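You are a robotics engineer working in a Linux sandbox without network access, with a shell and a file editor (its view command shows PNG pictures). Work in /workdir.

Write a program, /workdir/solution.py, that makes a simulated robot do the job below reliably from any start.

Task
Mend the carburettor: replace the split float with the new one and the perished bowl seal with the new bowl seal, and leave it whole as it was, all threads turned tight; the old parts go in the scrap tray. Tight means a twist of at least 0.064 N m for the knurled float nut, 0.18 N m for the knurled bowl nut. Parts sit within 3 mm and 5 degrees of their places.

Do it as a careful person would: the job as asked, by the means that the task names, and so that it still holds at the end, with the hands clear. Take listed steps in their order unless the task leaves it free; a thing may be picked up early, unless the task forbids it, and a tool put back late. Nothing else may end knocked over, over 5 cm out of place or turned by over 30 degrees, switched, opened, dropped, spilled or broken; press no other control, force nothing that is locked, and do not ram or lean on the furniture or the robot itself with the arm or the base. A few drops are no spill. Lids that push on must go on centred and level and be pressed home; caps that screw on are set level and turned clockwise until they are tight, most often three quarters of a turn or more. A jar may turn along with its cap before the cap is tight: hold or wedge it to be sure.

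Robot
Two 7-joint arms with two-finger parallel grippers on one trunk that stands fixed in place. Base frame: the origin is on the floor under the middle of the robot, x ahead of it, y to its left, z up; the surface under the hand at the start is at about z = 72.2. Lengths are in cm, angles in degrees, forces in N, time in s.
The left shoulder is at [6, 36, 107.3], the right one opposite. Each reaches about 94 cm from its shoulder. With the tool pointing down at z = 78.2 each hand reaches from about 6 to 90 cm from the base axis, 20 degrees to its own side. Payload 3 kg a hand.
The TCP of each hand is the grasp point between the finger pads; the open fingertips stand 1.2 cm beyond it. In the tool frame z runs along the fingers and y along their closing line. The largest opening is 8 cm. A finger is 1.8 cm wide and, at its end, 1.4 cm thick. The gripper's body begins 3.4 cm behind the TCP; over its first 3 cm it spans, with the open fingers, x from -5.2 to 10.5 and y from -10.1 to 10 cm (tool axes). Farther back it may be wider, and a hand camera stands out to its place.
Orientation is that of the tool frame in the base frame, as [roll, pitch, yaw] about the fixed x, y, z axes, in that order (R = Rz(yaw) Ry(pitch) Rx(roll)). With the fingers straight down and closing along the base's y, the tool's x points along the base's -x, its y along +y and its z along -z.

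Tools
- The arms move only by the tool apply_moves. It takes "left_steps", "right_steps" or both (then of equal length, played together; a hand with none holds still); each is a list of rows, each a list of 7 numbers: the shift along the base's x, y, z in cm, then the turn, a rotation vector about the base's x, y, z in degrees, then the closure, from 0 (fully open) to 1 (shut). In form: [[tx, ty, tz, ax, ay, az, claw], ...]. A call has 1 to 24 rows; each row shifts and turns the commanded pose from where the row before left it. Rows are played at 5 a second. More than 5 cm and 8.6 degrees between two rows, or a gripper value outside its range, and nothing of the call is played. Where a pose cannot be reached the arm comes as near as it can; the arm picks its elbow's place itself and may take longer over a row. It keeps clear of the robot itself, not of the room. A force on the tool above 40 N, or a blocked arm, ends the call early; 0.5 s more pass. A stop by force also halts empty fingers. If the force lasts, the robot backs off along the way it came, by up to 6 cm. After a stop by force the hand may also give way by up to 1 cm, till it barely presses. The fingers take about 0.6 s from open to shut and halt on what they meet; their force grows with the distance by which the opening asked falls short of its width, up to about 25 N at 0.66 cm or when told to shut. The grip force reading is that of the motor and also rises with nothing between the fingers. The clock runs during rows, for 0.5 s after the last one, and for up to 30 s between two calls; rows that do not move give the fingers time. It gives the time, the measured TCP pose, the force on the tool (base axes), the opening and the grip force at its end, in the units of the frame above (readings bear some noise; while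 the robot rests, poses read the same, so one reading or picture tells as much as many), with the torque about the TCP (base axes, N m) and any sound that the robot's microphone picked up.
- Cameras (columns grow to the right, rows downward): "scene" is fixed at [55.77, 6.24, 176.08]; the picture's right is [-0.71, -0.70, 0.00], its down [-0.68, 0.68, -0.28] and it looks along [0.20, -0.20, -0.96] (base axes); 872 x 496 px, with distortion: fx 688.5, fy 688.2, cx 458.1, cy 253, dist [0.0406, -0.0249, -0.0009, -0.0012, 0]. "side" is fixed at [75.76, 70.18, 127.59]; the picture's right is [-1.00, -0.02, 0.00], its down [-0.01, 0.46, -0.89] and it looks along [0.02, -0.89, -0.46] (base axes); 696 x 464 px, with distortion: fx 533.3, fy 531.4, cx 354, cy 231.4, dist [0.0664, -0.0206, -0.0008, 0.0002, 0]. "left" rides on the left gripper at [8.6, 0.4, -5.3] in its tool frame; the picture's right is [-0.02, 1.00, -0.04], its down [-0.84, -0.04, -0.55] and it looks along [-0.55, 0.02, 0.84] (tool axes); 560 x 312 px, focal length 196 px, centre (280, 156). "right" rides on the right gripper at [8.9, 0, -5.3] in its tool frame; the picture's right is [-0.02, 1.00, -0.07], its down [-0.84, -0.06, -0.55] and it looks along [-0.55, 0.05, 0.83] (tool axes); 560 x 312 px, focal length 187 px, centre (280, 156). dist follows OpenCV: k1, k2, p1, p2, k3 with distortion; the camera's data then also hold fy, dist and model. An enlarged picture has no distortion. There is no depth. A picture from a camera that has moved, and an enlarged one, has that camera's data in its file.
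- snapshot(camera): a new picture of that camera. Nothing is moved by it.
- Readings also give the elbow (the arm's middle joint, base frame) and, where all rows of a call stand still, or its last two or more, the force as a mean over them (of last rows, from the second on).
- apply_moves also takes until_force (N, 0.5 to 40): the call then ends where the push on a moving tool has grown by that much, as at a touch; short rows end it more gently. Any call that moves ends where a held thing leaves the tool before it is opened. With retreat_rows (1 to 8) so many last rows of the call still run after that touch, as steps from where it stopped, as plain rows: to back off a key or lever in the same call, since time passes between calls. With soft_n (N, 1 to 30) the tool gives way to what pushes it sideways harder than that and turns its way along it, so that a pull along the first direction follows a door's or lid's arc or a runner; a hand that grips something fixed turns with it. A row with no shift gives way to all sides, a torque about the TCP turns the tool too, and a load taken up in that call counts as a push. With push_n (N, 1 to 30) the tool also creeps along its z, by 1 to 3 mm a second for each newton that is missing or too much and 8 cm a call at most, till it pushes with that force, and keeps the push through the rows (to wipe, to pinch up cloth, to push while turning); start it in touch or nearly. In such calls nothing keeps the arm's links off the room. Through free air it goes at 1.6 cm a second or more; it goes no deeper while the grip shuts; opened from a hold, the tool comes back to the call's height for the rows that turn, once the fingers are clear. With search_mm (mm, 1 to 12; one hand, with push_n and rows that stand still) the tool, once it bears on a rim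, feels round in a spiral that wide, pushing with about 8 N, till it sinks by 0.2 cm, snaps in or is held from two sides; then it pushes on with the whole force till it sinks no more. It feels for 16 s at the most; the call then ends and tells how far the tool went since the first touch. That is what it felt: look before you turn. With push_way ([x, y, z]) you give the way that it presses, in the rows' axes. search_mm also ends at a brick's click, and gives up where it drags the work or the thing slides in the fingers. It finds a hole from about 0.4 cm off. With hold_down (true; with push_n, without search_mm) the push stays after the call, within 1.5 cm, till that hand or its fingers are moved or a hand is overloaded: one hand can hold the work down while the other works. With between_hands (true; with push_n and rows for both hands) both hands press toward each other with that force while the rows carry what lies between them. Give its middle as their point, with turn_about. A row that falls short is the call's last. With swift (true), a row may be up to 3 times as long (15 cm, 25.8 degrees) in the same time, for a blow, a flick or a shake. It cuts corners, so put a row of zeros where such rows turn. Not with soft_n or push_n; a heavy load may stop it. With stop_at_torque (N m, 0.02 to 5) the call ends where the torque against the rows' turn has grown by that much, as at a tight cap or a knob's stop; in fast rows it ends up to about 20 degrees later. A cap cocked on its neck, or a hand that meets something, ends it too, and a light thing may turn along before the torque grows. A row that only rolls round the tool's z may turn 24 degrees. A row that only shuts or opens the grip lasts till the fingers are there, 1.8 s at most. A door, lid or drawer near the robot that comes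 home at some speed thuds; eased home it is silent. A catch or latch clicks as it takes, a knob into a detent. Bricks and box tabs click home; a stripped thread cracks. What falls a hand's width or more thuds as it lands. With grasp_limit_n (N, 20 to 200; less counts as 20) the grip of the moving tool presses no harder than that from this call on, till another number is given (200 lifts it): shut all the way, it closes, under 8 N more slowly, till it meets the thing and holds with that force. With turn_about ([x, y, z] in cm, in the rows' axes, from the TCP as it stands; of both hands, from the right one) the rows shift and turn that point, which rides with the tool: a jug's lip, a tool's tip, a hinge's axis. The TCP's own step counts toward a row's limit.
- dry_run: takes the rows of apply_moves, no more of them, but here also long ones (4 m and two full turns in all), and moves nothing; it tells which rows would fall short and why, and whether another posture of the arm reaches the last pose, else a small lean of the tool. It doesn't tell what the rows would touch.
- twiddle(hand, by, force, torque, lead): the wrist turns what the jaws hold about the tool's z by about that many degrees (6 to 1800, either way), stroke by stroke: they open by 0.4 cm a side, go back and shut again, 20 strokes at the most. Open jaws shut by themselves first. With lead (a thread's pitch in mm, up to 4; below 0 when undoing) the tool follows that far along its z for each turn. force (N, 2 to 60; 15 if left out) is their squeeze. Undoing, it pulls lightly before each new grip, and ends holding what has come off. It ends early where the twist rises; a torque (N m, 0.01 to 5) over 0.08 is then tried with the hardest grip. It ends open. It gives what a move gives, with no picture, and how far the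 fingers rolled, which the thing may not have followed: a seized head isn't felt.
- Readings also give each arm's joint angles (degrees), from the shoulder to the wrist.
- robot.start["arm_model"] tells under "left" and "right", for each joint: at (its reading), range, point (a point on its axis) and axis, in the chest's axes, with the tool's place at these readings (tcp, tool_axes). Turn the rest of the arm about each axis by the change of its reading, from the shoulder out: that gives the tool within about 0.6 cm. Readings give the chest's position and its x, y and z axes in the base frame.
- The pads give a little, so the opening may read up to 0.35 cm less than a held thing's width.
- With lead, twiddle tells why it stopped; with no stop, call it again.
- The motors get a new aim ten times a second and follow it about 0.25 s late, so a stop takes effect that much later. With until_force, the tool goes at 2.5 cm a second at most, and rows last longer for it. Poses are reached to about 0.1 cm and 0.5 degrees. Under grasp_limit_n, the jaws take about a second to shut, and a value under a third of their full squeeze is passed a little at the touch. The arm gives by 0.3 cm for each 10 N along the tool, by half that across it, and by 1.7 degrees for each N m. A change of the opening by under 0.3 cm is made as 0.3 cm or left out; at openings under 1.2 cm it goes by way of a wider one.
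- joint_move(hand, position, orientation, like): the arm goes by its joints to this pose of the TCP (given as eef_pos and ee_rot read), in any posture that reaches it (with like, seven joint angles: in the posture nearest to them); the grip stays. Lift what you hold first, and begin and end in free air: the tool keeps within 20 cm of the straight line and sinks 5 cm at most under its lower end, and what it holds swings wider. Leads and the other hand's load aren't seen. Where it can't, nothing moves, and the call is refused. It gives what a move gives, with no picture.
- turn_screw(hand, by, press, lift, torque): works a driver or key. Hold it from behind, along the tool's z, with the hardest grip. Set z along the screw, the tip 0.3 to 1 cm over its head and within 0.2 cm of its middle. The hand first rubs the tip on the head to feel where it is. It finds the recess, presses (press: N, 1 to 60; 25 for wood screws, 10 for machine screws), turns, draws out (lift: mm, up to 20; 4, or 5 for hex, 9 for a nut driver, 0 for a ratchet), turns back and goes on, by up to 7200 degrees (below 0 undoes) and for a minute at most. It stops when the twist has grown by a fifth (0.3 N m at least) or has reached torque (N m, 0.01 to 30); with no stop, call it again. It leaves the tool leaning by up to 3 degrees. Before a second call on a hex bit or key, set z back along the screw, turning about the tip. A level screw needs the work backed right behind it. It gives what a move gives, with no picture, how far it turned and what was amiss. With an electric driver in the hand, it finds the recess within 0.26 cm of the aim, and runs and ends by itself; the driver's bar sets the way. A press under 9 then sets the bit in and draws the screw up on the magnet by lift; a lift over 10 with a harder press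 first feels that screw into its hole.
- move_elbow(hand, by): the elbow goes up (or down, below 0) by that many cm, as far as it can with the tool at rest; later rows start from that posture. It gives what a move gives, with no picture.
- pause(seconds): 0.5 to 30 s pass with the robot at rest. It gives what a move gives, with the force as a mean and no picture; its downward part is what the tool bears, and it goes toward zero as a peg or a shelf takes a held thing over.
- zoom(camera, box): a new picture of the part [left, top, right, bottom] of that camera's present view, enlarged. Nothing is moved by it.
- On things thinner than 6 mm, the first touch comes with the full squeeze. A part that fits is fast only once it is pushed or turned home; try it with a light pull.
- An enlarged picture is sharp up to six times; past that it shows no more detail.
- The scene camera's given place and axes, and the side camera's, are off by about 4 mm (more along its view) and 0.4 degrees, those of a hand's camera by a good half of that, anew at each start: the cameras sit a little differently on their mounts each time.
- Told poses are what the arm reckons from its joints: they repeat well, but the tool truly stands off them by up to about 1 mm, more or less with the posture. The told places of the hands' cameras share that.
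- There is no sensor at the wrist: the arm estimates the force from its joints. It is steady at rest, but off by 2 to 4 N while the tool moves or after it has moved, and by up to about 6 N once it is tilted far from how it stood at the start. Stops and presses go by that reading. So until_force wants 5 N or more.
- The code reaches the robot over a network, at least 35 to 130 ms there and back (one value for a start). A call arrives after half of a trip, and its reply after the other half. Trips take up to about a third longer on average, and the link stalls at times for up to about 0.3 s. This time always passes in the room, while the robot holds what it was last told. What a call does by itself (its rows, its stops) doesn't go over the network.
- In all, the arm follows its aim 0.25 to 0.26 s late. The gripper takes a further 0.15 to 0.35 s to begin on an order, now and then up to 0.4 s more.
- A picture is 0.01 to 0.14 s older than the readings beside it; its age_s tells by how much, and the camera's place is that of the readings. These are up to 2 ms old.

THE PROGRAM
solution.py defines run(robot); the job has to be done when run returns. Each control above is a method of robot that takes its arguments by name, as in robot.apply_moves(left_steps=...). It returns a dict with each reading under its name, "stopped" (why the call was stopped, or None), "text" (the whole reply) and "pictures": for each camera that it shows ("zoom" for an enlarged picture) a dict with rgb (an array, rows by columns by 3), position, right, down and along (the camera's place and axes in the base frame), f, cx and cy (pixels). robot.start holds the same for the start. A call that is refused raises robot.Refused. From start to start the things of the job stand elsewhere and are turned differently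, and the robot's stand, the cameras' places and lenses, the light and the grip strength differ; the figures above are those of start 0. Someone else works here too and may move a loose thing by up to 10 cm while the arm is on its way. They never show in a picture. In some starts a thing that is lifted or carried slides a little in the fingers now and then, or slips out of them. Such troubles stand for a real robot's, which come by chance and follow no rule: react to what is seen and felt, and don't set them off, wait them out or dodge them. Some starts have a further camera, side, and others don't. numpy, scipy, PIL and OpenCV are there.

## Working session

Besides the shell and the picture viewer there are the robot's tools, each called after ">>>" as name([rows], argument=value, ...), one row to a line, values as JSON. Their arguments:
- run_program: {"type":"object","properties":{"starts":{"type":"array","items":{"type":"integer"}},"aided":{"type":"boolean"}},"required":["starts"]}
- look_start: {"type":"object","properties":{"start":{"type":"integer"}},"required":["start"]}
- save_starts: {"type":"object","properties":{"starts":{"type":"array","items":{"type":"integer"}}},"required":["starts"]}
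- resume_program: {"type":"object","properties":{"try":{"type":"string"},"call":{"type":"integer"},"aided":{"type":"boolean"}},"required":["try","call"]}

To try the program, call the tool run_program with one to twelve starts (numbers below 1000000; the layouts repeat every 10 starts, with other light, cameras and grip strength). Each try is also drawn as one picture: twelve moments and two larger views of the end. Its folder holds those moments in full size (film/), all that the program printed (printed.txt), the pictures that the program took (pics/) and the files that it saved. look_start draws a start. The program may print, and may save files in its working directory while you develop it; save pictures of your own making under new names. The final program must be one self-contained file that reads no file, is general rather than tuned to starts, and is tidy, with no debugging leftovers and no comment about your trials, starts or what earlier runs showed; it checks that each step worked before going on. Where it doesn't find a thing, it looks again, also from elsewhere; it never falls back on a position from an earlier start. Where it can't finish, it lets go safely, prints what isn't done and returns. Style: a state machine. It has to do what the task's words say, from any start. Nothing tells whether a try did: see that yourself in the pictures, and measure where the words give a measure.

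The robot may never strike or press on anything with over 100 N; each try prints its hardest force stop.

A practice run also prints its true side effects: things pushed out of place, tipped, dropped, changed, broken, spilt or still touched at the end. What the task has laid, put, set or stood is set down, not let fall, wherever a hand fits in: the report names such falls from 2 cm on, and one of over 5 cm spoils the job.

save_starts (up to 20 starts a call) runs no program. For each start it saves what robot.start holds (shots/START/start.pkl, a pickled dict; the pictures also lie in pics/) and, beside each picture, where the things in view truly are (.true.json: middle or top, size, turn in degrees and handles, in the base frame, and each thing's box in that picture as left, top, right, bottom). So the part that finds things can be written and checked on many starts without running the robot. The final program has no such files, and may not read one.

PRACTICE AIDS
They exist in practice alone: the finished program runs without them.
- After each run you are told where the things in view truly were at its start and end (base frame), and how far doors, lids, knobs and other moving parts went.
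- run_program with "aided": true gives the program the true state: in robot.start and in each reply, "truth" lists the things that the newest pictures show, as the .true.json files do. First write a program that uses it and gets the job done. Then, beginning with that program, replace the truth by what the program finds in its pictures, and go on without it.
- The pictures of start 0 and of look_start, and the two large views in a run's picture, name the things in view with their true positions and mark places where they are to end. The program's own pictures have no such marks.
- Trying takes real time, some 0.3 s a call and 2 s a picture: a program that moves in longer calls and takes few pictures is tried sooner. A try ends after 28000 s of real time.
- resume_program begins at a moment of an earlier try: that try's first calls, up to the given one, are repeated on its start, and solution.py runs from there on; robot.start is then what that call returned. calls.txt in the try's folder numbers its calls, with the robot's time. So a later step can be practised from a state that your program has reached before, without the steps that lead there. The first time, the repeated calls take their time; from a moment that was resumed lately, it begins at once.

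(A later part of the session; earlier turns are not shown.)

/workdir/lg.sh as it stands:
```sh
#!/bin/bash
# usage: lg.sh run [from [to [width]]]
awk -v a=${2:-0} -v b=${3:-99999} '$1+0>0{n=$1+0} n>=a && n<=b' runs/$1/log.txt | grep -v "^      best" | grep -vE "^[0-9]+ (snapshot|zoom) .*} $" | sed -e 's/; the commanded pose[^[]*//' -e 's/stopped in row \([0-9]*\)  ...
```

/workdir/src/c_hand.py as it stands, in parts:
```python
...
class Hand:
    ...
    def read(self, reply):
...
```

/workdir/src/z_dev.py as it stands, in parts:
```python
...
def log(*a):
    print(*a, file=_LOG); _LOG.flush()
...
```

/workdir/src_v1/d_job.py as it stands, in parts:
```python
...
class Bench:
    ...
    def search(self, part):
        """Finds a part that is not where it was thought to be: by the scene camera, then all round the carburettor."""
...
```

>>> run_program(starts=[2,4,8,16], aided=true)

```text
start 2: the program ran to its end; ended at 1623 s after 822 calls; force stops 0; side effects: none; picture: runs/044_start2/film.png
truly, at the start (base frame, cm): new bowl seal middle [72.9, -16.9, 72.5], turned -98.0 degrees; new float middle [75.3, 0.1, 73.1], turned -109.0 degrees; float bowl middle [73.9, 9.5, 81.3], turned -87.0 degrees; fibre washer middle [73.9, 9.5, 83.5], turned -87.0 degrees; knurled bowl nut middle [73.9, 9.5, 84.7], turned -17.0 degrees; perished bowl seal middle [73.9, 9.5, 79.0], turned -87.0 degrees; carb scrap top [81.5, 40.5, 72.8], turned -74.0 degrees
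truly, at the end (base frame, cm): new bowl seal middle [72.9, -16.9, 72.5], turned -98.0 degrees; new float middle [75.3, 0.1, 73.1], turned -109.0 degrees; float bowl middle [67.2, 50.3, 74.4], turned -63.0 degrees; fibre washer middle [66.1, 36.3, 72.5], turned -67.0 degrees; knurled float nut middle [66.6, -7.8, 72.8], turned 48.0 degrees; knurled bowl nut middle [69.1, 27.8, 73.1], turned 113.0 degrees; split float middle [80.7, 36.8, 73.6], turned 131.0 degrees; perished bowl seal middle [72.9, 9.4, 79.1], turned 144.0 degrees; carb scrap top [81.5, 40.5, 72.8], turned -74.0 degrees
real 1851

start 4: the program ran to its end; ended at 3558 s after 1708 calls; force stops 1, the hardest at 40 N; side effects: none; picture: runs/044_start4/film.png
truly, at the start (base frame, cm): new bowl seal middle [73.2, -4.2, 72.9], turned -104.0 degrees; new float middle [78.4, 13.4, 73.5], turned -132.0 degrees; float bowl middle [72.4, 20.6, 81.8], turned -79.0 degrees; knurled bowl nut middle [72.4, 20.6, 85.1], turned 38.0 degrees; perished bowl seal middle [72.4, 20.6, 79.5], turned -79.0 degrees; carb scrap top [75.2, 51.0, 73.1], turned -67.0 degrees; scrap tray middle [75.2, 51.0, 73.7], turned -67.0 degrees
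truly, at the end (base frame, cm): new bowl seal middle [73.2, -4.2, 72.9], turned -104.0 degrees; new float middle [78.4, 13.4, 73.5], turned -132.0 degrees; float bowl middle [63.9, 63.7, 74.8], turned -100.0 degrees; fibre washer middle [59.8, 46.2, 72.9], turned -55.0 degrees; knurled float nut middle [64.8, 3.2, 73.2], turned 110.0 degrees; knurled bowl nut middle [64.9, 38.1, 73.5], turned -119.0 degrees; split float middle [74.5, 47.1, 73.9], turned 137.0 degrees; perished bowl seal middle [72.5, 20.6, 79.5], turned 33.0 degrees; carb scrap top [75.2, 51.0, 73.1], turned -67.0 degrees; leaflet middle [100.1, 18.8, 85.8], turned -79.0 degrees; scrap tray middle [75.2, 51.0, 73.7], turned -67.0 degrees
real 3818

start 8: the program ran to its end; ended at 3409 s after 1693 calls; force stops 0; side effects: none; picture: runs/044_start8/film.png
truly, at the start (base frame, cm): new bowl seal middle [68.2, -29.1, 71.7], turned -69.0 degrees; new float middle [84.3, -12.5, 72.3], turned -110.0 degrees; float bowl middle [73.8, 0.5, 80.6], turned -95.0 degrees; knurled bowl nut middle [73.8, 0.5, 83.9], turned -95.0 degrees; perished bowl seal middle [73.8, 0.5, 78.3], turned -95.0 degrees; carb scrap top [84.0, 27.1, 71.9], turned -103.0 degrees
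truly, at the end (base frame, cm): new bowl seal middle [68.2, -29.1, 71.7], turned -69.0 degrees; new float middle [84.3, -12.5, 72.3], turned -110.0 degrees; float bowl middle [78.3, -38.9, 73.6], turned -125.0 degrees; fibre washer middle [78.2, -23.0, 71.7], turned -112.0 degrees; knurled float nut middle [61.6, -14.1, 72.0], turned 148.0 degrees; knurled bowl nut middle [70.3, -17.9, 72.3], turned -115.0 degrees; split float middle [81.9, 23.6, 72.7], turned -43.0 degrees; perished bowl seal middle [73.8, 0.5, 78.3], turned 44.0 degrees; carb scrap top [84.0, 27.1, 71.9], turned -103.0 degrees; leaflet middle [104.4, -9.4, 85.5], turned -90.0 degrees; scrap tray middle [84.0, 27.1, 72.6], turned -103.0 degrees
real 3770

start 16: the program ran to its end; ended at 1089 s after 562 calls; force stops 0; side effects: none; picture: runs/044_start16/film.png
truly, at the start (base frame, cm): new bowl seal middle [70.4, -26.7, 73.0], turned -88.0 degrees; new float middle [78.1, -20.3, 73.6], turned -144.0 degrees; float bowl middle [74.8, -0.8, 82.1], turned -95.0 degrees; fibre washer middle [74.8, -0.8, 84.4], turned -95.0 degrees; knurled bowl nut middle [74.8, -0.8, 85.6], turned 88.0 degrees; perished bowl seal middle [74.8, -0.8, 79.7], turned -95.0 degrees; carb scrap top [85.9, 28.4, 73.1], turned -92.0 degrees
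truly, at the end (base frame, cm): new bowl seal middle [70.4, -26.7, 73.0], turned -88.0 degrees; new float middle [78.1, -20.3, 73.6], turned -144.0 degrees; float bowl middle [66.8, -41.1, 74.9], turned -127.0 degrees; fibre washer middle [64.8, -17.2, 73.0], turned -103.0 degrees; knurled float nut middle [80.8, -42.6, 73.3], turned 162.0 degrees; knurled bowl nut middle [78.8, -33.6, 73.6], turned -165.0 degrees; split float middle [83.1, 25.7, 74.0], turned -30.0 degrees; perished bowl seal middle [77.0, -51.4, 73.0], turned 65.0 degrees; carb scrap top [85.9, 28.4, 73.1], turned -92.0 degrees
real 1164
```

```bash
cd /workdir && for s in 2 4 8 16; do echo "-- $s"; grep -h RESULT runs/044_start$s/log.txt | sort | uniq -c | cut -c1-140; grep -h "TROUBLE" runs/044_start$s/log.txt | sed 's/ [0-9]*$//' | sort | uniq -c | cut -c1-150; done; grep -h "out of reach" runs/044_*/log.txt | sed -e 's/^[0-9]* [0-9.]* //' -e 's/ n[0-9]* .*(row [0-9]*: / /' -e 's/; short.*//' | cut -c1-100| sort | uniq -c | sort -rn | head
```

```text
-- 2
      3 RESULT 0 ok
      3 RESULT 1 ok
      3 RESULT 2 ok
      1 RESULT 3 FAIL the part slipped out of the fingers ['pull', 'move'] 696
      2 RESULT 3 ok
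      7 !!!!! TROUBLE the fingers shut to 0.0 cm instead of on the perished bowl seal
-- 4
      8 RESULT 0 ok
      8 RESULT 1 ok
      8 RESULT 2 ok
      8 RESULT 3 ok
-- 8
      8 RESULT 0 ok
      8 RESULT 1 ok
      8 RESULT 2 ok
      8 RESULT 3 ok
-- 16
      2 RESULT 0 ok
      2 RESULT 1 ok
      2 RESULT 2 ok
      2 RESULT 3 ok
      1 !!!!! TROUBLE the fingers shut to 0.0 cm instead of on the perished bowl seal
      7 !!!!! TROUBLE the right hand does not reach [ 74.6 -50.7]
     51 feel<lower<lower R joint 6 at its end (1 is at the shoulder)
     47 feel<lower<set_down R joint 6 at its end (1 is at the shoulder)
     21 travel<approach<pick R joint 6 at its end (1 is at the shoulder)
```

```bash
cd /workdir; ./lg.sh 044_start2 694 716 190 | sed -e 's/ d\[[^]]*\]//' | grep -vE "recover|rise"; echo; for s in 2 4 8 16; do Q=F ./lg.sh 044_start$s 0 9999 300 | grep "joint 6" | sed -e 's/ d\[[^]]*\]//' -e 's/[a-z]* hand out of reach.*short/short/' | sed -n '1p;$p' | cut -c1-170; done; cat > t1.py <<'E'
import re,sys
for s in (2,4,8,16):
    L=open(f'runs/044_start{s}/log.txt').read().split('\n'); out={}
    for i,l in enumerate(L):
        if l.startswith('RESULT') and 'ok' in l:
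            m=re.search(r'REL \[(.*?)\] tilt (\d+)',L[i-1]); v=[float(x) for x in m[1].split(',')]; out.setdefault(l[7],[]).append(f'{v[0]:.1f}/{v[2]:.1f}/{m[2]}')
    for k,v in out.items(): print(s,k,*v[:6])
E
python3 t1.py
```

```text
694 feel<pull<cyc L n14 o0.0 uf30 p [74.05,9.69,83.14] a [-125.6,-40.2,0.5] F [-3.3,0.4,0.2] w 5.46   [OS [73.9,9.5,83.2] t0 y174]
695 move<pull<cyc L n15 o0.0  p [73.92,9.67,82.97] a [-91.6,37.5,0] F [0.4,-0.2,0.4] w 5.46   [OS [73.9,9.6,83.1] t78 y-175]
     REL [-0.14,-0.02,-0.06] tilt 78 w 5.46 dz 0.13
696 move<pull<cyc L n2 o0.0  p [73.95,10.92,83.01] a [-91.3,50.3,0] F [2.2,-1.3,-0.4] w 0.54 r2 the held thing left the tool[OS [74.7,10.5,82.6] t92 y118]
RESULT 3 FAIL the part slipped out of the fingers ['pull','move'] 696
702 swing<travel<ring_on_stud L n1 o8.0 {'position': [63.32941951223042,9.878406281570538,105.3],'orientation': [180,0,155.50407824063612],'like': [24.4959217593639,16.2000000000000
703 travel<ring_on_stud<search_carburettor L n24 o8.0  p [71.54,6.16,89.96] a [-126.5,-35,-0.5] F [-3.2,0,0.8] w 7.95  
  RING 0.52 [72.76,9.51] (180,47)
706 travel<look_for<search_table L n19 o8.0  p [73.97,10.93,89.94] a [-20.3,0.2,0.2] F [-2.3,0.5,-1.9] w 7.95  
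  SPOT OS 0.17 lost [73.95,10.92] floor 0.0  None
712 swing<park<park_all L n1 o8.0 {'position': [40.468271355427284,42.07768621834256,105.3],'orientation': [-180,0,-170],'like': [-10,-34.2,0,154.1,0,62,0]} p [40.41,42.08,105.36] a

223 feel<lower<lower R n9 o0.0 uf5.0 p [67.02,-46.99,74.69] a [169.7,-39.8,-0.1] w 2.46 q [-8,48,-3,124,-3,-33,-176] short by 0.4 cm and 0.0 degrees)  [OS [67.4,-47.1
1663 feel<lower<set_down R n13 o0.0 uf5.0 p [67.17,-46.97,73.03] a [169.6,-38.8,-0.1] w 2.46 q [-8,51,-2,123,-2,-32,-177] short by 0.4 cm and 0.0 degrees) | stopped 
542 travel<approach<pick R n16 o2.5  p [77.12,-51.19,90.94] a [157.8,-35.6,0.1] w 2.53 q [6,54,-32,65,-150,-33,-5] short by 0.0 cm and 3.0 degrees) 
562 travel<approach<pick R n16 o2.5  p [77.13,-51.22,90.96] a [157.7,-35.1,-0.1] w 2.53 q [2,53,-24,63,-160,-33,2] short by 0.0 cm and 7.0 degrees) 
2 0 0.1/0.7/83 0.4/0.5/88 -0.0/0.9/78
2 1 0.2/0.6/90 0.1/0.7/81 0.2/0.6/92
2 2 -0.1/0.3/85 -0.0/0.2/87 0.0/0.3/90
2 3 0.2/0.4/90 0.0/0.4/91
4 0 0.2/0.4/84 0.1/0.5/88 0.1/0.5/83 0.3/0.4/88 0.1/0.4/90 0.2/0.4/88
4 1 0.3/0.3/85 0.1/0.6/91 0.2/0.5/90 0.2/0.4/87 0.1/0.4/87 0.2/0.4/85
4 2 -0.4/0.4/84 -0.1/0.4/90 -0.0/0.1/87 -0.1/0.1/90 -0.2/0.3/88 -0.2/0.2/89
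4 3 0.1/0.3/93 0.1/0.3/92 0.0/0.3/92 0.0/0.4/93 -0.1/0.4/89 0.1/0.3/92
8 0 0.3/0.3/88 0.4/0.3/89 0.1/0.3/86 0.2/0.2/87 0.3/0.3/90 0.3/0.3/90
8 1 0.3/0.3/86 0.3/0.5/89 0.1/0.5/92 0.2/0.4/93 0.1/0.5/83 0.2/0.4/92
8 2 0.0/0.1/90 -0.0/0.1/90 0.0/0.1/90 0.1/0.2/86 -0.2/0.1/91 -0.0/0.1/90
8 3 0.0/0.3/91 0.2/0.2/95 0.6/-0.1/114 0.2/0.2/90 0.0/0.2/90 0.2/0.2/94
16 0 0.2/0.5/83 0.4/0.5/84
16 1 0.2/0.5/90 -0.1/1.0/81
16 2 -0.0/0.5/90 0.1/0.4/88
16 3 0.2/0.3/90 0.1/0.4/90
```

```bash
cd /workdir && ls && wc -l src/* && cat src/a_head.py src/c_hand.py
```

```text
an1.py
an2.py
build.py
e1.py
e10.py
e11.py
e12.py
e13.py
e14.py
e15.py
e16.py
e17.py
e18.py
e19.py
e2.py
e3.py
e4.py
e5.py
e6.py
e7.py
e8.py
e9.py
ed.py
lg.sh
lib.py
lv.py
mont.py
pics
rect.py
runs
shots
solution.py
src
src_v1
src_v2
st.sh
start0
t1.py
t_scene.py
tn.py
tn2.py
tn3.py
tv.py
tv2.py
tv3.py
tv4.py
v
x1.py
x2.py
x3.py
x4.py
x5.py
  147 src/a_head.py
  205 src/b_vision.py
  183 src/c_hand.py
  105 src/d_bench.py
  313 src/e_handling.py
  444 src/f_repair.py
   52 src/g_main.py
  117 src/z_dev.py
 1566 total
"""Mend the carburettor: strip it, scrap the split float and the perished seal, and build it up with the new ones.

The cameras find the things; the carburettor's axis, its size and all heights are then taken by touch.
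Lengths are in cm, angles in degrees, forces in N and torques in N m.
"""
from collections import Counter
from dataclasses import dataclass
from itertools import cycle, product

import cv2
import numpy as np
from scipy.spatial.transform import Rotation

UP = np.array([0.0, 0.0, 1.0])

# The gripper, from its TCP.
TIP = 1.22
PALM = 3.4
FULL_OPENING = 8.0
CAMERA = (8.75, 0, -5.3)
APPARENT_SIZES = (0.955, 0.99, 1.025)

# The carburettor at its nominal size; heights are over the table.
ROUGH_TABLE = 72.2
ROUGH_SIZE = 1.05
SIZES = (0.93, 0.99, 1.05, 1.11, 1.17)
SPIGOT_TOP = 7.15
STUD_TOP = 11.85
PLATE_TOP = 0.5
PLATE_SCREWS = np.array([[3.36, 4.79], [-3.36, 4.79], [-3.36, -4.79], [3.36, -4.79]])
PLATE_SIDES = np.array([8.4, 11.2])
THREAD_TURNS = 7.0

TRAY_FLOOR = 0.4
TRAY_RIM = 2.3


@dataclass(eq=False)
class Part:
    """A round part, and what is known of how it lies.

    seat is the height of its underside when it is fitted. rims are the radii seen on its top, the outer one lower
    by the chamfer; under_rims are those on its underside if that looks different. place is carburettor, hand,
    table, tray, lost, or stud while it is loosely on that. floor is the height of what it lies on, heading the
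    bearing of its axis while it lies on its side.
    """
    name: str
    colour: str
    radius: float
    height: float
    seat: float
    rims: tuple
    under_rims: tuple = ()
    chamfer: float = 0.0
    pitch: float = 0.0
    place: str = "carburettor"
    at: np.ndarray = None
    floor: float = 0.0
    upside_down: bool = False
    heading: float = None

    def resize(self, factor):
        self.radius *= factor
        self.height *= factor
        self.seat *= factor
        self.chamfer *= factor
        self.pitch *= factor
        self.rims = tuple(rim * factor for rim in self.rims)
        self.under_rims = tuple(rim * factor for rim in self.under_rims)

    @property
    def top(self):
        return self.seat + self.height

    @property
    def lying_top(self):
        return self.floor + (self.height if self.heading is None else 2 * self.radius)

    @property
    def is_upright(self):
        return self.heading is None and not self.upside_down

    @property
    def is_thin(self):
        return self.height < 0.7

    @property
    def is_ring(self):
        return self.height < 0.2 * self.radius

    @property
    def grip_width(self):
        return self.rims[0] - self.rims[1] if self.is_ring else 2 * self.radius - 0.1

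    def grip_offset(self, yaw):
        """Where the TCP stands from the part's middle: a ring is taken by its wall."""
        return direction(yaw + 90) * (np.mean(self.rims) if self.is_ring else 0.0)


@dataclass
class Rectangle:
    """A level rectangle whose first side has the bearing along."""
    middle: np.ndarray
    along: float
    sides: np.ndarray

    def holds(self, xy, margin=0.0):
        return np.all(np.abs(turned(xy - self.middle, -self.along)) < self.sides / 2 - margin)

    def border(self):
        ticks = np.linspace(-0.5, 0.5, 17)
        points = [*product(ticks, (-0.5, 0.5)), *product((-0.5, 0.5), ticks)]
        return self.middle + turned(points * self.sides, self.along)


class Trouble(Exception):
    """A step did not work."""


def point(xy, z):
    return np.array([xy[0], xy[1], z], float)


def direction(angle):
    return np.array([np.cos(np.radians(angle)), np.sin(np.radians(angle))])


def bearing(vector):
    return np.degrees(np.arctan2(vector[1], vector[0]))


def turned(vectors, angle):
    """Level vectors, turned about the vertical."""
    return np.asarray(vectors, float) @ np.array([direction(angle), direction(angle + 90)])


def distance(a, b):
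    """Level distance between points."""
    return np.linalg.norm(np.asarray(a)[..., :2] - np.asarray(b)[..., :2], axis=-1)


def circle(radius, heading=0.0, slope=0.0, count=48):
    """Points on a circle round the origin that slopes down toward the heading."""
    level = np.column_stack([*radius * direction(np.arange(count) * 360 / count), np.zeros(count)])
    return Rotation.from_euler("ZY", [heading, slope], degrees=True).apply(level)


# ---------------------------------------------------------------- moving

FINGERS_DOWN = Rotation.from_matrix(np.diag([-1.0, 1.0, -1.0]))


def attitude(yaw, tilt=0.0, lean=0.0):
    """The tool's turn. Its camera looks toward yaw; a tilt below 0 raises the camera, a lean raises one finger."""
    return Rotation.from_euler("ZYX", [yaw, -tilt, lean], degrees=True) * FINGERS_DOWN


def hand_shape(opening):
    """Points on the gripper's fingers, rails, camera and wrist, in the tool frame."""
    inner, outer = opening / 2, opening / 2 + 1.4
    boxes = [((-0.9, 0, 0.9), (-outer, -inner, inner, outer), (TIP, -1)),
             ((-3.4, 0, 3.4), np.linspace(-10, 10, 9), (-PALM, -6.4)),
             (np.linspace(-5.2, 10.5, 7), (-3, 0, 3), (-PALM, -6.4))]
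    wrist = [circle(radius, count=radius + 2) - back * UP
             for radius, back in ((6, 10), (6, 14), *product((6, 10, 14), (17, 22)))]
    return np.vstack([list(product(*box)) for box in boxes] + wrist)


class Hand:
    """One arm with its gripper. Its twist is its yaw against the arm's own bearing, which the last joint limits."""

    TWISTS = (-100, 192)
    STROKE = 288

    def __init__(self, robot, side):
        self.robot, self.side = robot, side
        self.sign = 1 if side == "right" else -1
        self.shoulder = np.array([6.0, -36.0 * self.sign, 107.3])
        self.sight_error = np.zeros(2)
        self.parked = False
        self.least_width = 0.0
        self.read(robot.start)
        self.aim = self.pos.copy()
        self.opening = self.width

    def read(self, reply):
        self.pos = np.array(reply[self.side + "_eef_pos"], float)
        self.rot = Rotation.from_euler("xyz", reply[self.side + "_ee_rot"], degrees=True)
        self.force = np.array(reply[self.side + "_ft_force"], float)
        self.width = reply[self.side + "_width"]
        self.stopped = reply.get("stopped") or ""
        joints = reply[self.side + "_joint angles"]
        self.elbow_swing = abs(joints[2])
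        rough = self.yaw_for(self.pos, -joints[6] - joints[4] * np.cos(np.radians(joints[5])))
        yaw, pitch, lean = (self.rot * FINGERS_DOWN.inv()).as_euler("ZYX", degrees=True)
        self.angles = np.array([yaw + 360 * round((rough - yaw) / 360), -pitch, lean])

    @property
    def yaw(self):
        return self.angles[0]

    @property
    def twist(self):
        return self.sign * (self.yaw - self.yaw_for(self.pos, 0))

    def yaw_for(self, xy, twist):
        return bearing(xy[:2] - self.shoulder[:2]) + self.sign * twist

    def twist_for(self, xy, yaw, near):
        return (self.sign * (yaw - self.yaw_for(xy, 0)) - near + 180) % 360 + near - 180

    def spare_reach(self, spots, angles=(0, 0, 0)):
        """How much farther than to these points the arm would stretch with ease."""
        along = attitude(*angles).apply(UP)
        outward = (spots - self.shoulder) * (1, 1, 0)
        outward = outward - np.multiply.outer(outward @ along, along)
        wrist = spots - 20.7 * along - 8.8 * outward / np.linalg.norm(outward, axis=-1, keepdims=True)
        return 70.3 - np.linalg.norm(wrist - self.shoulder, axis=-1)

    def play(self, rows, **options):
        """Plays rows of shift and turn; true if the hand met something. Its opening tells whether a part is lost."""
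        claw = 1 - np.clip(self.opening / FULL_OPENING, 0, 1)
        rows = np.array([[*row, claw] for row in rows], float)
        self.parked = False
        for first in range(0, len(rows), 24):
            chunk = rows[first:first + 24]
            self.read(self.robot.apply_moves(**{self.side + "_steps": chunk.tolist()}, **options))
            self.aim = self.aim + chunk[:, :3].sum(0)
            miss = np.linalg.norm(self.aim - self.pos)
            if self.stopped or "push_n" in options or miss > 1:
                self.aim = self.pos.copy()
            elif miss < 0.2:
                self.aim = (self.aim + self.pos) / 2
            if self.least_width and self.width < self.least_width:
                raise Trouble("the part slipped out of the fingers")
            if self.stopped or miss > 1:
                break
        return bool(self.stopped) and "left the tool" not in self.stopped

    def follow(self, poses, step, **options):
        """Goes through poses, each a point and angles, in even rows."""
        poses = np.vstack([np.r_[self.aim, self.angles], poses])
        legs = np.diff(poses, axis=0)
        lengths = np.maximum(np.linalg.norm(legs[:, :3], axis=1) / step, np.abs(legs[:, 3:]).sum(1) / 8)
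        marks = np.r_[0, np.cumsum(lengths + 1e-6)]
        ticks = np.linspace(0, marks[-1], int(marks[-1]) + 2)
        poses = np.column_stack([np.interp(ticks, marks, column) for column in poses.T])
        turns = [(attitude(*after[3:]) * attitude(*before[3:]).inv()).as_rotvec(degrees=True)
                 for before, after in zip(poses, poses[1:])]
        return self.play(np.hstack([np.diff(poses[:, :3], axis=0), turns]), **options)

    def move(self, goal, angles=None, opening=None, step=3.0, within=0.4):
        """Goes through free air to a pose, and corrects till it is that near."""
        angles = self.angles if angles is None else angles
        self.opening = self.opening if opening is None else opening
        for _ in range(4):
            if self.follow(np.r_[goal, angles], step):
                raise Trouble(f"the {self.side} hand was stopped: {self.stopped}")
            miss = np.linalg.norm(self.pos - goal)
            if miss <= within and np.abs(self.angles - angles).max() < 2:
                return
            if miss > 0.3 and np.linalg.norm(self.force) > 12:
                raise Trouble(f"the {self.side} hand met something")
            if miss > 0.2:
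                self.aim = self.pos.copy()
        if miss > 0.4 or np.abs(self.angles - angles).max() > 2:
            raise Trouble(f"the {self.side} hand does not reach {np.round(goal, 1)}")

    def swing(self, heading, radius):
        """Goes by the joints to a high pose with the elbow on top. Rows that pass near the shoulder swing it out."""
        goal = self.shoulder + point(radius * direction(heading), -2)
        shoulder, elbow = (np.interp(radius, (34, 64), angles) for angles in ((-36, 18), (156, 99)))
        self.read(self.robot.joint_move(hand=self.side, position=goal.tolist(),
                                        orientation=attitude(heading).as_euler("xyz", degrees=True).tolist(),
                                        like=[float(self.sign * heading), float(shoulder), 0, float(elbow), 0, 62, 0]))
        self.aim, self.parked = self.pos.copy(), False

    def feel(self, goal, force=5.0, step=0.15):
        """Goes toward a point till it touches something; true if it did."""
        for _ in range(3):
            if self.follow(np.r_[goal, self.angles], step, until_force=force):
                return True
            if np.linalg.norm(self.pos - goal) < (0.2 if self.stopped else 1):
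                return False
        raise Trouble(f"the {self.side} hand does not reach {np.round(goal, 1)}")

    def lower(self, xy, z, beyond=0.0):
        """Feels its way down to z, and slowly so far beyond; true if it touched. A touch above z has to repeat."""
        if beyond and self.pos[2] > z + 1.2 and self.lower(xy, z + 0.6):
            return True
        last, step = np.inf, 0.15 if beyond else 0.25
        while self.feel(point(xy, z - beyond), step=step):
            if beyond and self.pos[2] < z + 0.15 or last - self.pos[2] < 0.1:
                return True
            last, step = self.pos[2], 0.15
        return False

    def feel_round(self):
        """Feels for the way down in a small spiral."""
        self.play([[0] * 6] * 2, push_n=8, search_mm=3)

    def grip(self, opening=0.0):
        self.opening = opening
        self.play([[0] * 6])
        return self.width

    def roll(self, clockwise, rise=0.0, **options):
        """Turns the upright tool about its own axis."""
        count = int(np.ceil(abs(clockwise) / 24))
        if self.play([[0, 0, rise / count, 0, 0, -clockwise / count]] * count, **options):
            raise Trouble(f"the {self.side} hand was stopped: {self.stopped}")

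    def swivel(self, goal, yaw, within=0.1):
        """Turns the upright tool to a yaw, the quick way, and settles on a point."""
        if abs(self.yaw - yaw) > 16:
            self.roll(self.yaw - yaw)
        self.move(goal, (yaw, 0, 0), within=within)

    def stroke_yaws(self, xy):
        """The least and the greatest yaw of a full stroke of the wrist."""
        middle = self.yaw_for(xy, np.mean(self.TWISTS))
        return middle - self.STROKE / 2, middle + self.STROKE / 2

    def tighten(self, by, pitch, torque):
        """Turns a nut on by at most so many degrees; true if the twist rose to the torque."""
        self.read(self.robot.twiddle(hand=self.side, by=by, force=60, lead=10 * pitch, torque=torque))
        self.aim, self.opening = self.pos.copy(), self.width
        return "rose to the torque" in self.stopped
```

```bash
cd /workdir && cat src/b_vision.py
```

```text
# ---------------------------------------------------------------- seeing

class View:
    """A picture with its camera's data."""

    def __init__(self, picture):
        self.rgb = np.asarray(picture["rgb"], np.float32)
        self.origin = np.array(picture["position"], float)
        self.axes = np.array([picture["right"], picture["down"], picture["along"]], float)
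        self.focal = np.array([picture["f"], picture.get("fy", picture["f"])], float)
        self.centre = np.array([picture["cx"], picture["cy"]], float)
        self.dist = np.zeros(5) if picture.get("dist") is None else picture["dist"]
        self.size = np.array(self.rgb.shape[1::-1])
        log = np.log(self.rgb[::4, ::4] + 12)
        hues = (log - log[..., 1:2]).reshape(-1, 3)
        self.cast = np.median(hues[hues[:, 0] <= max(0.35, np.quantile(hues[:, 0], 0.05))], 0).clip(-0.35, 0.35)

    def project(self, points):
        local = (np.asarray(points, float) - self.origin) @ self.axes.T
        depth = np.maximum(local[..., 2], 0.1)
        x, y = local[..., 0] / depth, local[..., 1] / depth
        k1, k2, p1, p2, k3 = self.dist
        r2 = np.minimum(x * x + y * y, 1.5)
        gain = 1 + r2 * (k1 + r2 * (k2 + r2 * k3))
        bent = [x * gain + 2 * p1 * x * y + p2 * (r2 + 2 * x * x), y * gain + p1 * (r2 + 2 * y * y) + 2 * p2 * x * y]
        return np.stack(bent, -1) * self.focal + self.centre

    def pixels_per_cm(self, spot):
        return self.focal[0] / max((spot - self.origin) @ self.axes[2], 1.0)

    def box_around(self, spot, half):
        """The part of the picture, in its own proportions, that shows so many cm above and below a spot."""
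        span = self.size * np.clip(2 * half * self.pixels_per_cm(spot) / self.size[1], 1 / 6, 1)
        corner = np.clip(self.project(spot) - span / 2, 0, self.size - span)
        return [int(value) for value in (*corner, *(corner + span))]


class Plan:
    """A view redrawn as a square map of a level plane."""

    def __init__(self, view, middle, half, step):
        self.step, self.middle, self.origin = step, middle, view.origin
        ticks = np.arange(-round(half / step), round(half / step) + 1) * step
        self.xy = np.stack(np.meshgrid(middle[0] + ticks, middle[1] + ticks), -1)
        pixels = view.project(np.dstack([self.xy, np.full(self.xy.shape[:2], middle[2])])) - 0.5
        self.seen = np.all((pixels >= 0) & (pixels <= view.size - 1), -1)
        smooth = cv2.GaussianBlur(view.rgb, (0, 0), max(0.5, 0.4 * step * view.pixels_per_cm(middle)))
        rgb = cv2.remap(smooth, pixels.astype(np.float32), None, cv2.INTER_LINEAR, borderMode=cv2.BORDER_REPLICATE)
        self.log = np.log(rgb + 12)
        self.red, self.blue = (self.log[..., i] - self.log[..., 1] - view.cast[i] for i in (0, 2))
        self.light = self.log.mean(-1)
        gx, gy = (cv2.Sobel(self.log, cv2.CV_32F, dx, 1 - dx, scale=1 / 8) for dx in (1, 0))
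        xx, yy, xy = (gx * gx).mean(-1), (gy * gy).mean(-1), (gx * gy).mean(-1)
        self.edge = np.sqrt(xx + yy)
        weight = 1 / (xx + yy + max(0.02, 2.5 * np.median(self.edge)) ** 2)
        self.grain = ((xx - yy) * weight, 2 * xy * weight)

    def tint(self, colour):
        """How surely, from 0 to 1, each cell has that colour."""
        margin = {"green": lambda: np.minimum(-self.red - 0.12, 0.05 - self.blue),
                  "red": lambda: np.minimum(self.red - 0.09, self.red + 0.9 * self.blue),
                  "brass": lambda: np.minimum(self.red - self.blue - 0.09, 0.05 - self.blue - 0.5 * abs(self.red)),
                  "grey": lambda: 0.27 - np.hypot(self.red, self.blue)}[colour]()
        return np.clip(margin / 0.12, 0, 1).astype(np.float32) * self.seen

    def shadow(self, points):
        """Where points off the plane appear on the plan."""
        rays = points - self.origin
        return (self.origin + rays * (self.middle - self.origin)[2] / rays[:, 2:])[:, :2]

    def _offsets(self, radius):
        count = int(radius / self.step) + 3
        return np.stack(np.meshgrid(*[np.arange(-count, count + 1) * self.step] * 2), -1)

    def _outline(self, points):
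        """A kernel along the outline of a convex body, whose points are given from a cell, and its normals."""
        flat = self.shadow(self.middle + points) - self.middle[:2]
        normals = np.arange(0, 360, 5.0)
        outside = self._offsets(np.abs(flat).max()) @ direction(normals) - (flat @ direction(normals)).max(0)
        band = np.exp(-0.5 * (outside.max(-1) / (0.6 * self.step)) ** 2)
        return band / band.sum(), normals[outside.argmax(-1)]

    def edges_along(self, points):
        """How well, up to 1, the outline of a convex body at each cell follows edges."""
        band, normals = self._outline(points)
        return sum(cv2.filter2D(grain * self.seen, -1, band * wave, borderType=cv2.BORDER_CONSTANT)
                   for grain, wave in zip(self.grain, direction(2 * normals)))

    def mean_along(self, values, points):
        return cv2.filter2D(values, -1, self._outline(points)[0])

    def mean_around(self, values, inner, outer):
        r = distance(self._offsets(outer), (0, 0))
        band = ((r >= inner) & (r <= outer)).astype(np.float32)
        return cv2.filter2D(values, -1, band / band.sum())

    def at(self, values, xy):
        cell = np.clip(np.round((xy - self.xy[0, 0]) / self.step).astype(int), 0, len(self.xy) - 1)
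        return values[cell[..., 1], cell[..., 0]]

    def best(self, scores):
        cell = np.unravel_index(np.argmax(scores), scores.shape)
        return float(scores[cell]), self.xy[cell].copy()

    def peaks(self, scores, count):
        for _ in range(count):
            score, xy = self.best(scores)
            yield score, xy
            scores = scores * (distance(self.xy, xy) > 4)


def colour_likeness(plan, part, inner, outer):
    """A weight up to 1 for the part's colour round each cell. A shiny nut shows its colour only near its edges."""
    spread = 1 + 2 * round(0.25 / plan.step) * bool(part.pitch)
    tint = cv2.dilate(plan.tint(part.colour), np.ones((spread, spread)))
    return 0.5 + np.clip(0.8 * plan.mean_around(tint, inner, outer), 0, 0.5)


def match_flat(view, part, around, floor, half, step, sizes=APPARENT_SIZES):
    """A plan of the surroundings, and how much each of its cells looks like the middle of the part, on either face."""
    plan = Plan(view, point(around, floor + part.height), half + 1.1 * part.radius, step)
    scores = []
    for rims, chamfer in ((part.rims, part.chamfer), (part.under_rims, 0))[:1 + bool(part.under_rims)]:
        for outer, inner in np.outer(sizes, rims):
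            edges = [plan.edges_along(circle(outer) - chamfer * UP), plan.edges_along(circle(inner))]
            scores.append(np.average(edges, 0, np.sqrt(rims)) * colour_likeness(plan, part, inner, outer))
    return plan, np.max(scores, 0) * (distance(plan.xy, around) <= half)


def shows_underside(plan, part, xy):
    """Whether a cap-shaped part shows its dark hollow."""
    outer, inner = part.under_rims
    r = distance(plan.xy, xy)
    return np.median(plan.light[r < 0.9 * inner]) < np.median(plan.light[(r > inner) & (r < outer)]) - 0.3


def match_on_side(view, part, around, floor, half, step):
    """A plan of the surroundings, how much each cell looks like the part on its side, and with which heading."""
    plan = Plan(view, point(around, floor + part.radius), half + 1.5 * part.radius, step)
    headings = np.arange(0, 180, 10)
    scores = np.array([plan.edges_along(np.vstack([circle(part.radius, heading, 90) + point(direction(heading) * end, 0)
                                                   for end in (-part.height / 2, part.height / 2)]))
                       for heading in headings])
    likeness = colour_likeness(plan, part, 0, part.height / 2) * (distance(plan.xy, around) <= half)
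    if part.pitch:
        top = Plan(view, point(around, floor + 1.9 * part.radius), half + 1.5 * part.radius, step)
        knurl = np.hypot(*(top.mean_around(grain, 0, 0.35 * part.height) for grain in top.grain))
        likeness *= np.clip(0.3 + 2 * knurl, 0, 1)
    return plan, scores.max(0) * likeness, headings[scores.argmax(0)]


def match_sloping(view, ring, around, half, drift=0.0):
    """The score, the middle, the heading and the slope of a ring near a point. It drifts toward its low side."""
    plan = Plan(view, around, ring.radius + half + 1.5, 0.1)
    tint = plan.tint(ring.colour)
    found = []
    for heading, slope in [(0, 0), *product(range(0, 360, 20), (24, 32, 40, 47))]:
        edges = np.max([np.mean([plan.edges_along(circle(rim, heading, slope)) for rim in rims], 0)
                        for rims in np.outer(APPARENT_SIZES, ring.rims)], 0)
        likeness = 0.5 + np.clip(0.8 * plan.mean_along(tint, circle(np.mean(ring.rims), heading, slope)), 0, 0.5)
        near = distance(plan.xy, around[:2] + direction(heading) * slope * drift) < half
        found.append((*plan.best(edges * likeness * near * (1 if slope else 1.06)), heading, slope))
    return max(found, key=lambda item: item[0])


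def match_carburettor(view, bowl, nut, around, half, step, sizes):
    """A plan of the surroundings, and how much each of its cells looks like a grey bowl under a brass nut."""
    lower, upper = (Plan(view, point(around, ROUGH_TABLE + z * ROUGH_SIZE), half + 4, step)
                    for z in (bowl.top - 0.2, nut.top - 0.4))
    shape = np.max([lower.edges_along(circle(bowl.rims[0] * size)) + upper.edges_along(circle(nut.rims[0] * size))
                    for size in sizes], 0) / 2
    brass = upper.mean_around(upper.tint("brass"), 0.6 * nut.radius, 1.2 * nut.radius)
    wanted = within_reach(lower.xy, 83) & (distance(lower.xy, around) <= half)
    return lower, shape * np.clip(brass / 0.3, 0, 1) * wanted


def match_plate(view, axis, table, size):
    """The score and the bearing of the carburettor's front, the side toward the robot, from its plate's screws."""
    plan = Plan(view, point(axis, table + PLATE_TOP * size), 9 * size, 0.1)
    spots = plan.mean_around(plan.light, 0, 0.3 * size) - plan.mean_around(plan.light, 0.5 * size, 0.8 * size)
    spots = cv2.GaussianBlur(cv2.dilate(np.clip(spots, 0, 0.5), np.ones((5, 5))), (0, 0), 1.5)
    shifts = np.stack(np.meshgrid(*[np.arange(-1.2, 1.3, 0.2)] * 2), -1).reshape(-1, 1, 2)
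    return max((2 * plan.at(spots, axis + shifts + turned(PLATE_SCREWS * size, angle)).mean(1).max(), angle)
               for angle in np.arange(90, 270, 2.0))


def match_tray(view, around, table, half):
    """The rectangle of the red tray, its long side first, or None."""
    plan = Plan(view, point(around, table + 2), half, 0.25)
    mask = cv2.morphologyEx((plan.tint("red") > 0.9).astype(np.uint8), cv2.MORPH_OPEN, np.ones((3, 3)))
    outlines = cv2.findContours(mask, cv2.RETR_EXTERNAL, cv2.CHAIN_APPROX_SIMPLE)[0]
    for outline in sorted(outlines, key=cv2.contourArea, reverse=True):
        middle, sides, angle = cv2.minAreaRect(outline)
        length, width = max(sides) * plan.step, min(sides) * plan.step
        middle = plan.xy[0, 0] + np.array(middle) * plan.step
        filled = cv2.contourArea(outline) > 0.6 * sides[0] * sides[1]
        if 13 < length < 23 and 8 < width < 16 and filled and within_reach(middle, 97):
            return Rectangle(middle, angle + 90 * (sides[0] < sides[1]), np.array([length, width]))
    return None


def within_reach(xy, limit):
    return np.minimum(distance(xy, (6, 36)), distance(xy, (6, -36))) <= limit
```

```bash
cd /workdir && cat src/d_bench.py
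```

```text
# ---------------------------------------------------------------- the bench: what lies where, and where there is room

class Bench:
    TILTS = (0, -8, -14, -20, -26, -32, -38, 10, 20)
    TIPPING = (23, -45)

    def __init__(self, robot):
        self.robot = robot
        self.hands = [Hand(robot, "left"), Hand(robot, "right")]
        self.bowl_nut = Part("bowl nut", "brass", 1.18, 1.5, 10.88, (1.19, 0.85), (1.12, 0.35), 0.45, pitch=0.1)
        self.washer = Part("fibre washer", "red", 0.82, 0.4, 10.45, (0.82, 0.4))
        self.bowl = Part("float bowl", "grey", 2.54, 3.9, 6.55, (2.35, 0.32), (2.54, 2.15))
        self.float_nut = Part("float nut", "brass", 0.93, 1.0, 8.8, (0.9, 0.5), pitch=0.14)
        self.old_float = Part("split float", "brass", 1.93, 1.5, 7.17, (1.93, 0.55))
        self.old_seal = Part("perished bowl seal", "grey", 2.66, 0.38, 6.2, (2.66, 2.22))
        self.new_float = Part("new float", "grey", 1.93, 1.5, 7.17, (1.93, 0.55), place="lost")
        self.new_seal = Part("new bowl seal", "green", 2.66, 0.38, 6.2, (2.66, 2.22), place="lost")
        self.parts = [self.bowl_nut, self.washer, self.bowl, self.float_nut,
                      self.old_float, self.old_seal, self.new_float, self.new_seal]
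        self.worker = self.axis = self.front = self.tray = self.room = None
        self.table, self.size = ROUGH_TABLE, 1.0
        self.height = self.bowl_nut.top * max(SIZES) + 1.5
        self.held = self.holder = self.bulk = None

    @property
    def plate(self):
        return Rectangle(self.axis, self.front, PLATE_SIDES * self.size)

    @property
    def stud_top(self):
        return self.table + STUD_TOP * self.size

    @property
    def cruise(self):
        """The height at which an empty hand clears everything."""
        return self.table + self.height + 4.5

    def nearest_hand(self, xy):
        return min(self.hands, key=lambda hand: distance(xy, hand.shoulder))

    def lying_about(self, but):
        return [part for part in self.parts if part is not but and part.place in ("table", "tray")]

    def hang(self, part):
        """How far under the TCP the underside of a held part is, gripped so that the palm clears the stud."""
        under_palm = STUD_TOP * self.size + 0.25 - PALM - part.seat
        return TIP if part.is_thin else max(TIP + 0.15, TIP + part.height - 1.9, under_palm)

    def obstacles(self, but):
        """Upright cylinders round all things but one part, as rows of x, y, radius and height."""
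        body = self.size * np.array([(5.2, 5.8), (2.7, SPIGOT_TOP), (0.5, STUD_TOP)])
        return np.array([(*self.axis, *cylinder) for cylinder in body]
                        + [(*self.axis, part.radius, part.top) for part in self.parts if part.place == "carburettor"]
                        + [(*part.at, part.radius, part.lying_top) for part in self.lying_about(but)]
                        + [(*xy, 0.5, TRAY_RIM) for xy in self.tray.border()]
                        + [(*xy, 0.4, PLATE_TOP) for xy in self.plate.border()])

    def clearance(self, hand, part, xy, angles):
        """The least gap between the open hand, down at a part, and the other things; minus infinity out of reach."""
        tcp = point(xy + part.grip_offset(angles[0]), part.floor + self.hang(part))
        if hand.spare_reach(tcp + self.table * UP, angles) < 0:
            return -np.inf
        things = self.obstacles(part)
        points = (tcp + attitude(*angles).apply(hand_shape(part.grip_width + 2)))[:, None]
        level = (points[..., 2] < things[:, 3] + 0.3) & (things[:, 3] > part.floor + 0.1)
        return np.min(distance(points, things) - things[:, 2], where=level, initial=10)

    def stance(self, hand, part, xy, wanted=0, tilts=TILTS, crosswise=False):
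        """The gap left and the angles, near a wanted twist, with which the hand best takes or leaves a part there."""
        twists = range(-90, 181, 10)
        if part.heading is not None:
            twists = [hand.twist_for(xy, part.heading + turn, 45) for turn in range(0, 360, 90)]
        choices = []
        for twist, tilt in product(twists, tilts):
            if (-10 if crosswise else -60 if tilt else -95) <= twist <= 185:
                yaw = hand.yaw_for(xy, twist)
                gap = min(self.clearance(hand, part, xy, (yaw - hand.sign * turn, tilt, 0))
                          for turn in (0, 45, 90)[:1 + 2 * crosswise])
                effort = 0.15 * abs(tilt) + 2 * (tilt > 0) + 0.003 * abs(twist - (175 if tilt < 0 else wanted))
                choices.append((8 * min(gap, 0.6) + min(gap, 4) / 3 - effort, gap, (yaw, tilt, 0)))
        return max(choices)[1:]

    def tipping_yaw(self, hand, part, xy, heading):
        """The yaw with which the hand has the room to tip a part over there, or None."""
        yaw = hand.yaw_for(xy, 90)
        turn = 0 if heading is None else (heading - yaw + 90) % 180 - 90
        room = min(self.clearance(hand, part, xy, (yaw + turn, tilt, 0)) for tilt in (0, *self.TIPPING))
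        return yaw + turn if room > 1.5 and abs(turn) < 45 else None

    def free_spots(self, part, *hands):
        """Clear spots on the table that the hands reach, the best first: in from its edge, with a free way to them."""
        plan, gap = self.room
        xy = plan.xy
        far = distance(xy, self.axis)
        gap = np.min([gap, far - 11 * self.size, distance(xy, self.tray.middle) - self.tray.sides[0] / 2], 0)
        for other in self.lying_about(part):
            gap = np.minimum(gap, distance(xy, other.at) - (7 if self.bowl in (part, other) else other.radius + 1))
        toward_edge = (xy - self.axis) @ direction(self.front)
        scores = 10 + np.minimum(gap, 7) - 0.04 * far - 0.12 * np.maximum(toward_edge - 4, 0)
        for hand in hands:
            spare = hand.spare_reach(np.dstack([xy, np.full(far.shape, self.table + TIP)]))
            scores = (scores - 0.1 * np.maximum(5 - spare, 0)) * (spare > 1)
        return [spot for score, spot in plan.peaks(scores * (gap > 3.5) * (toward_edge < 14), 40) if score > 0]
```

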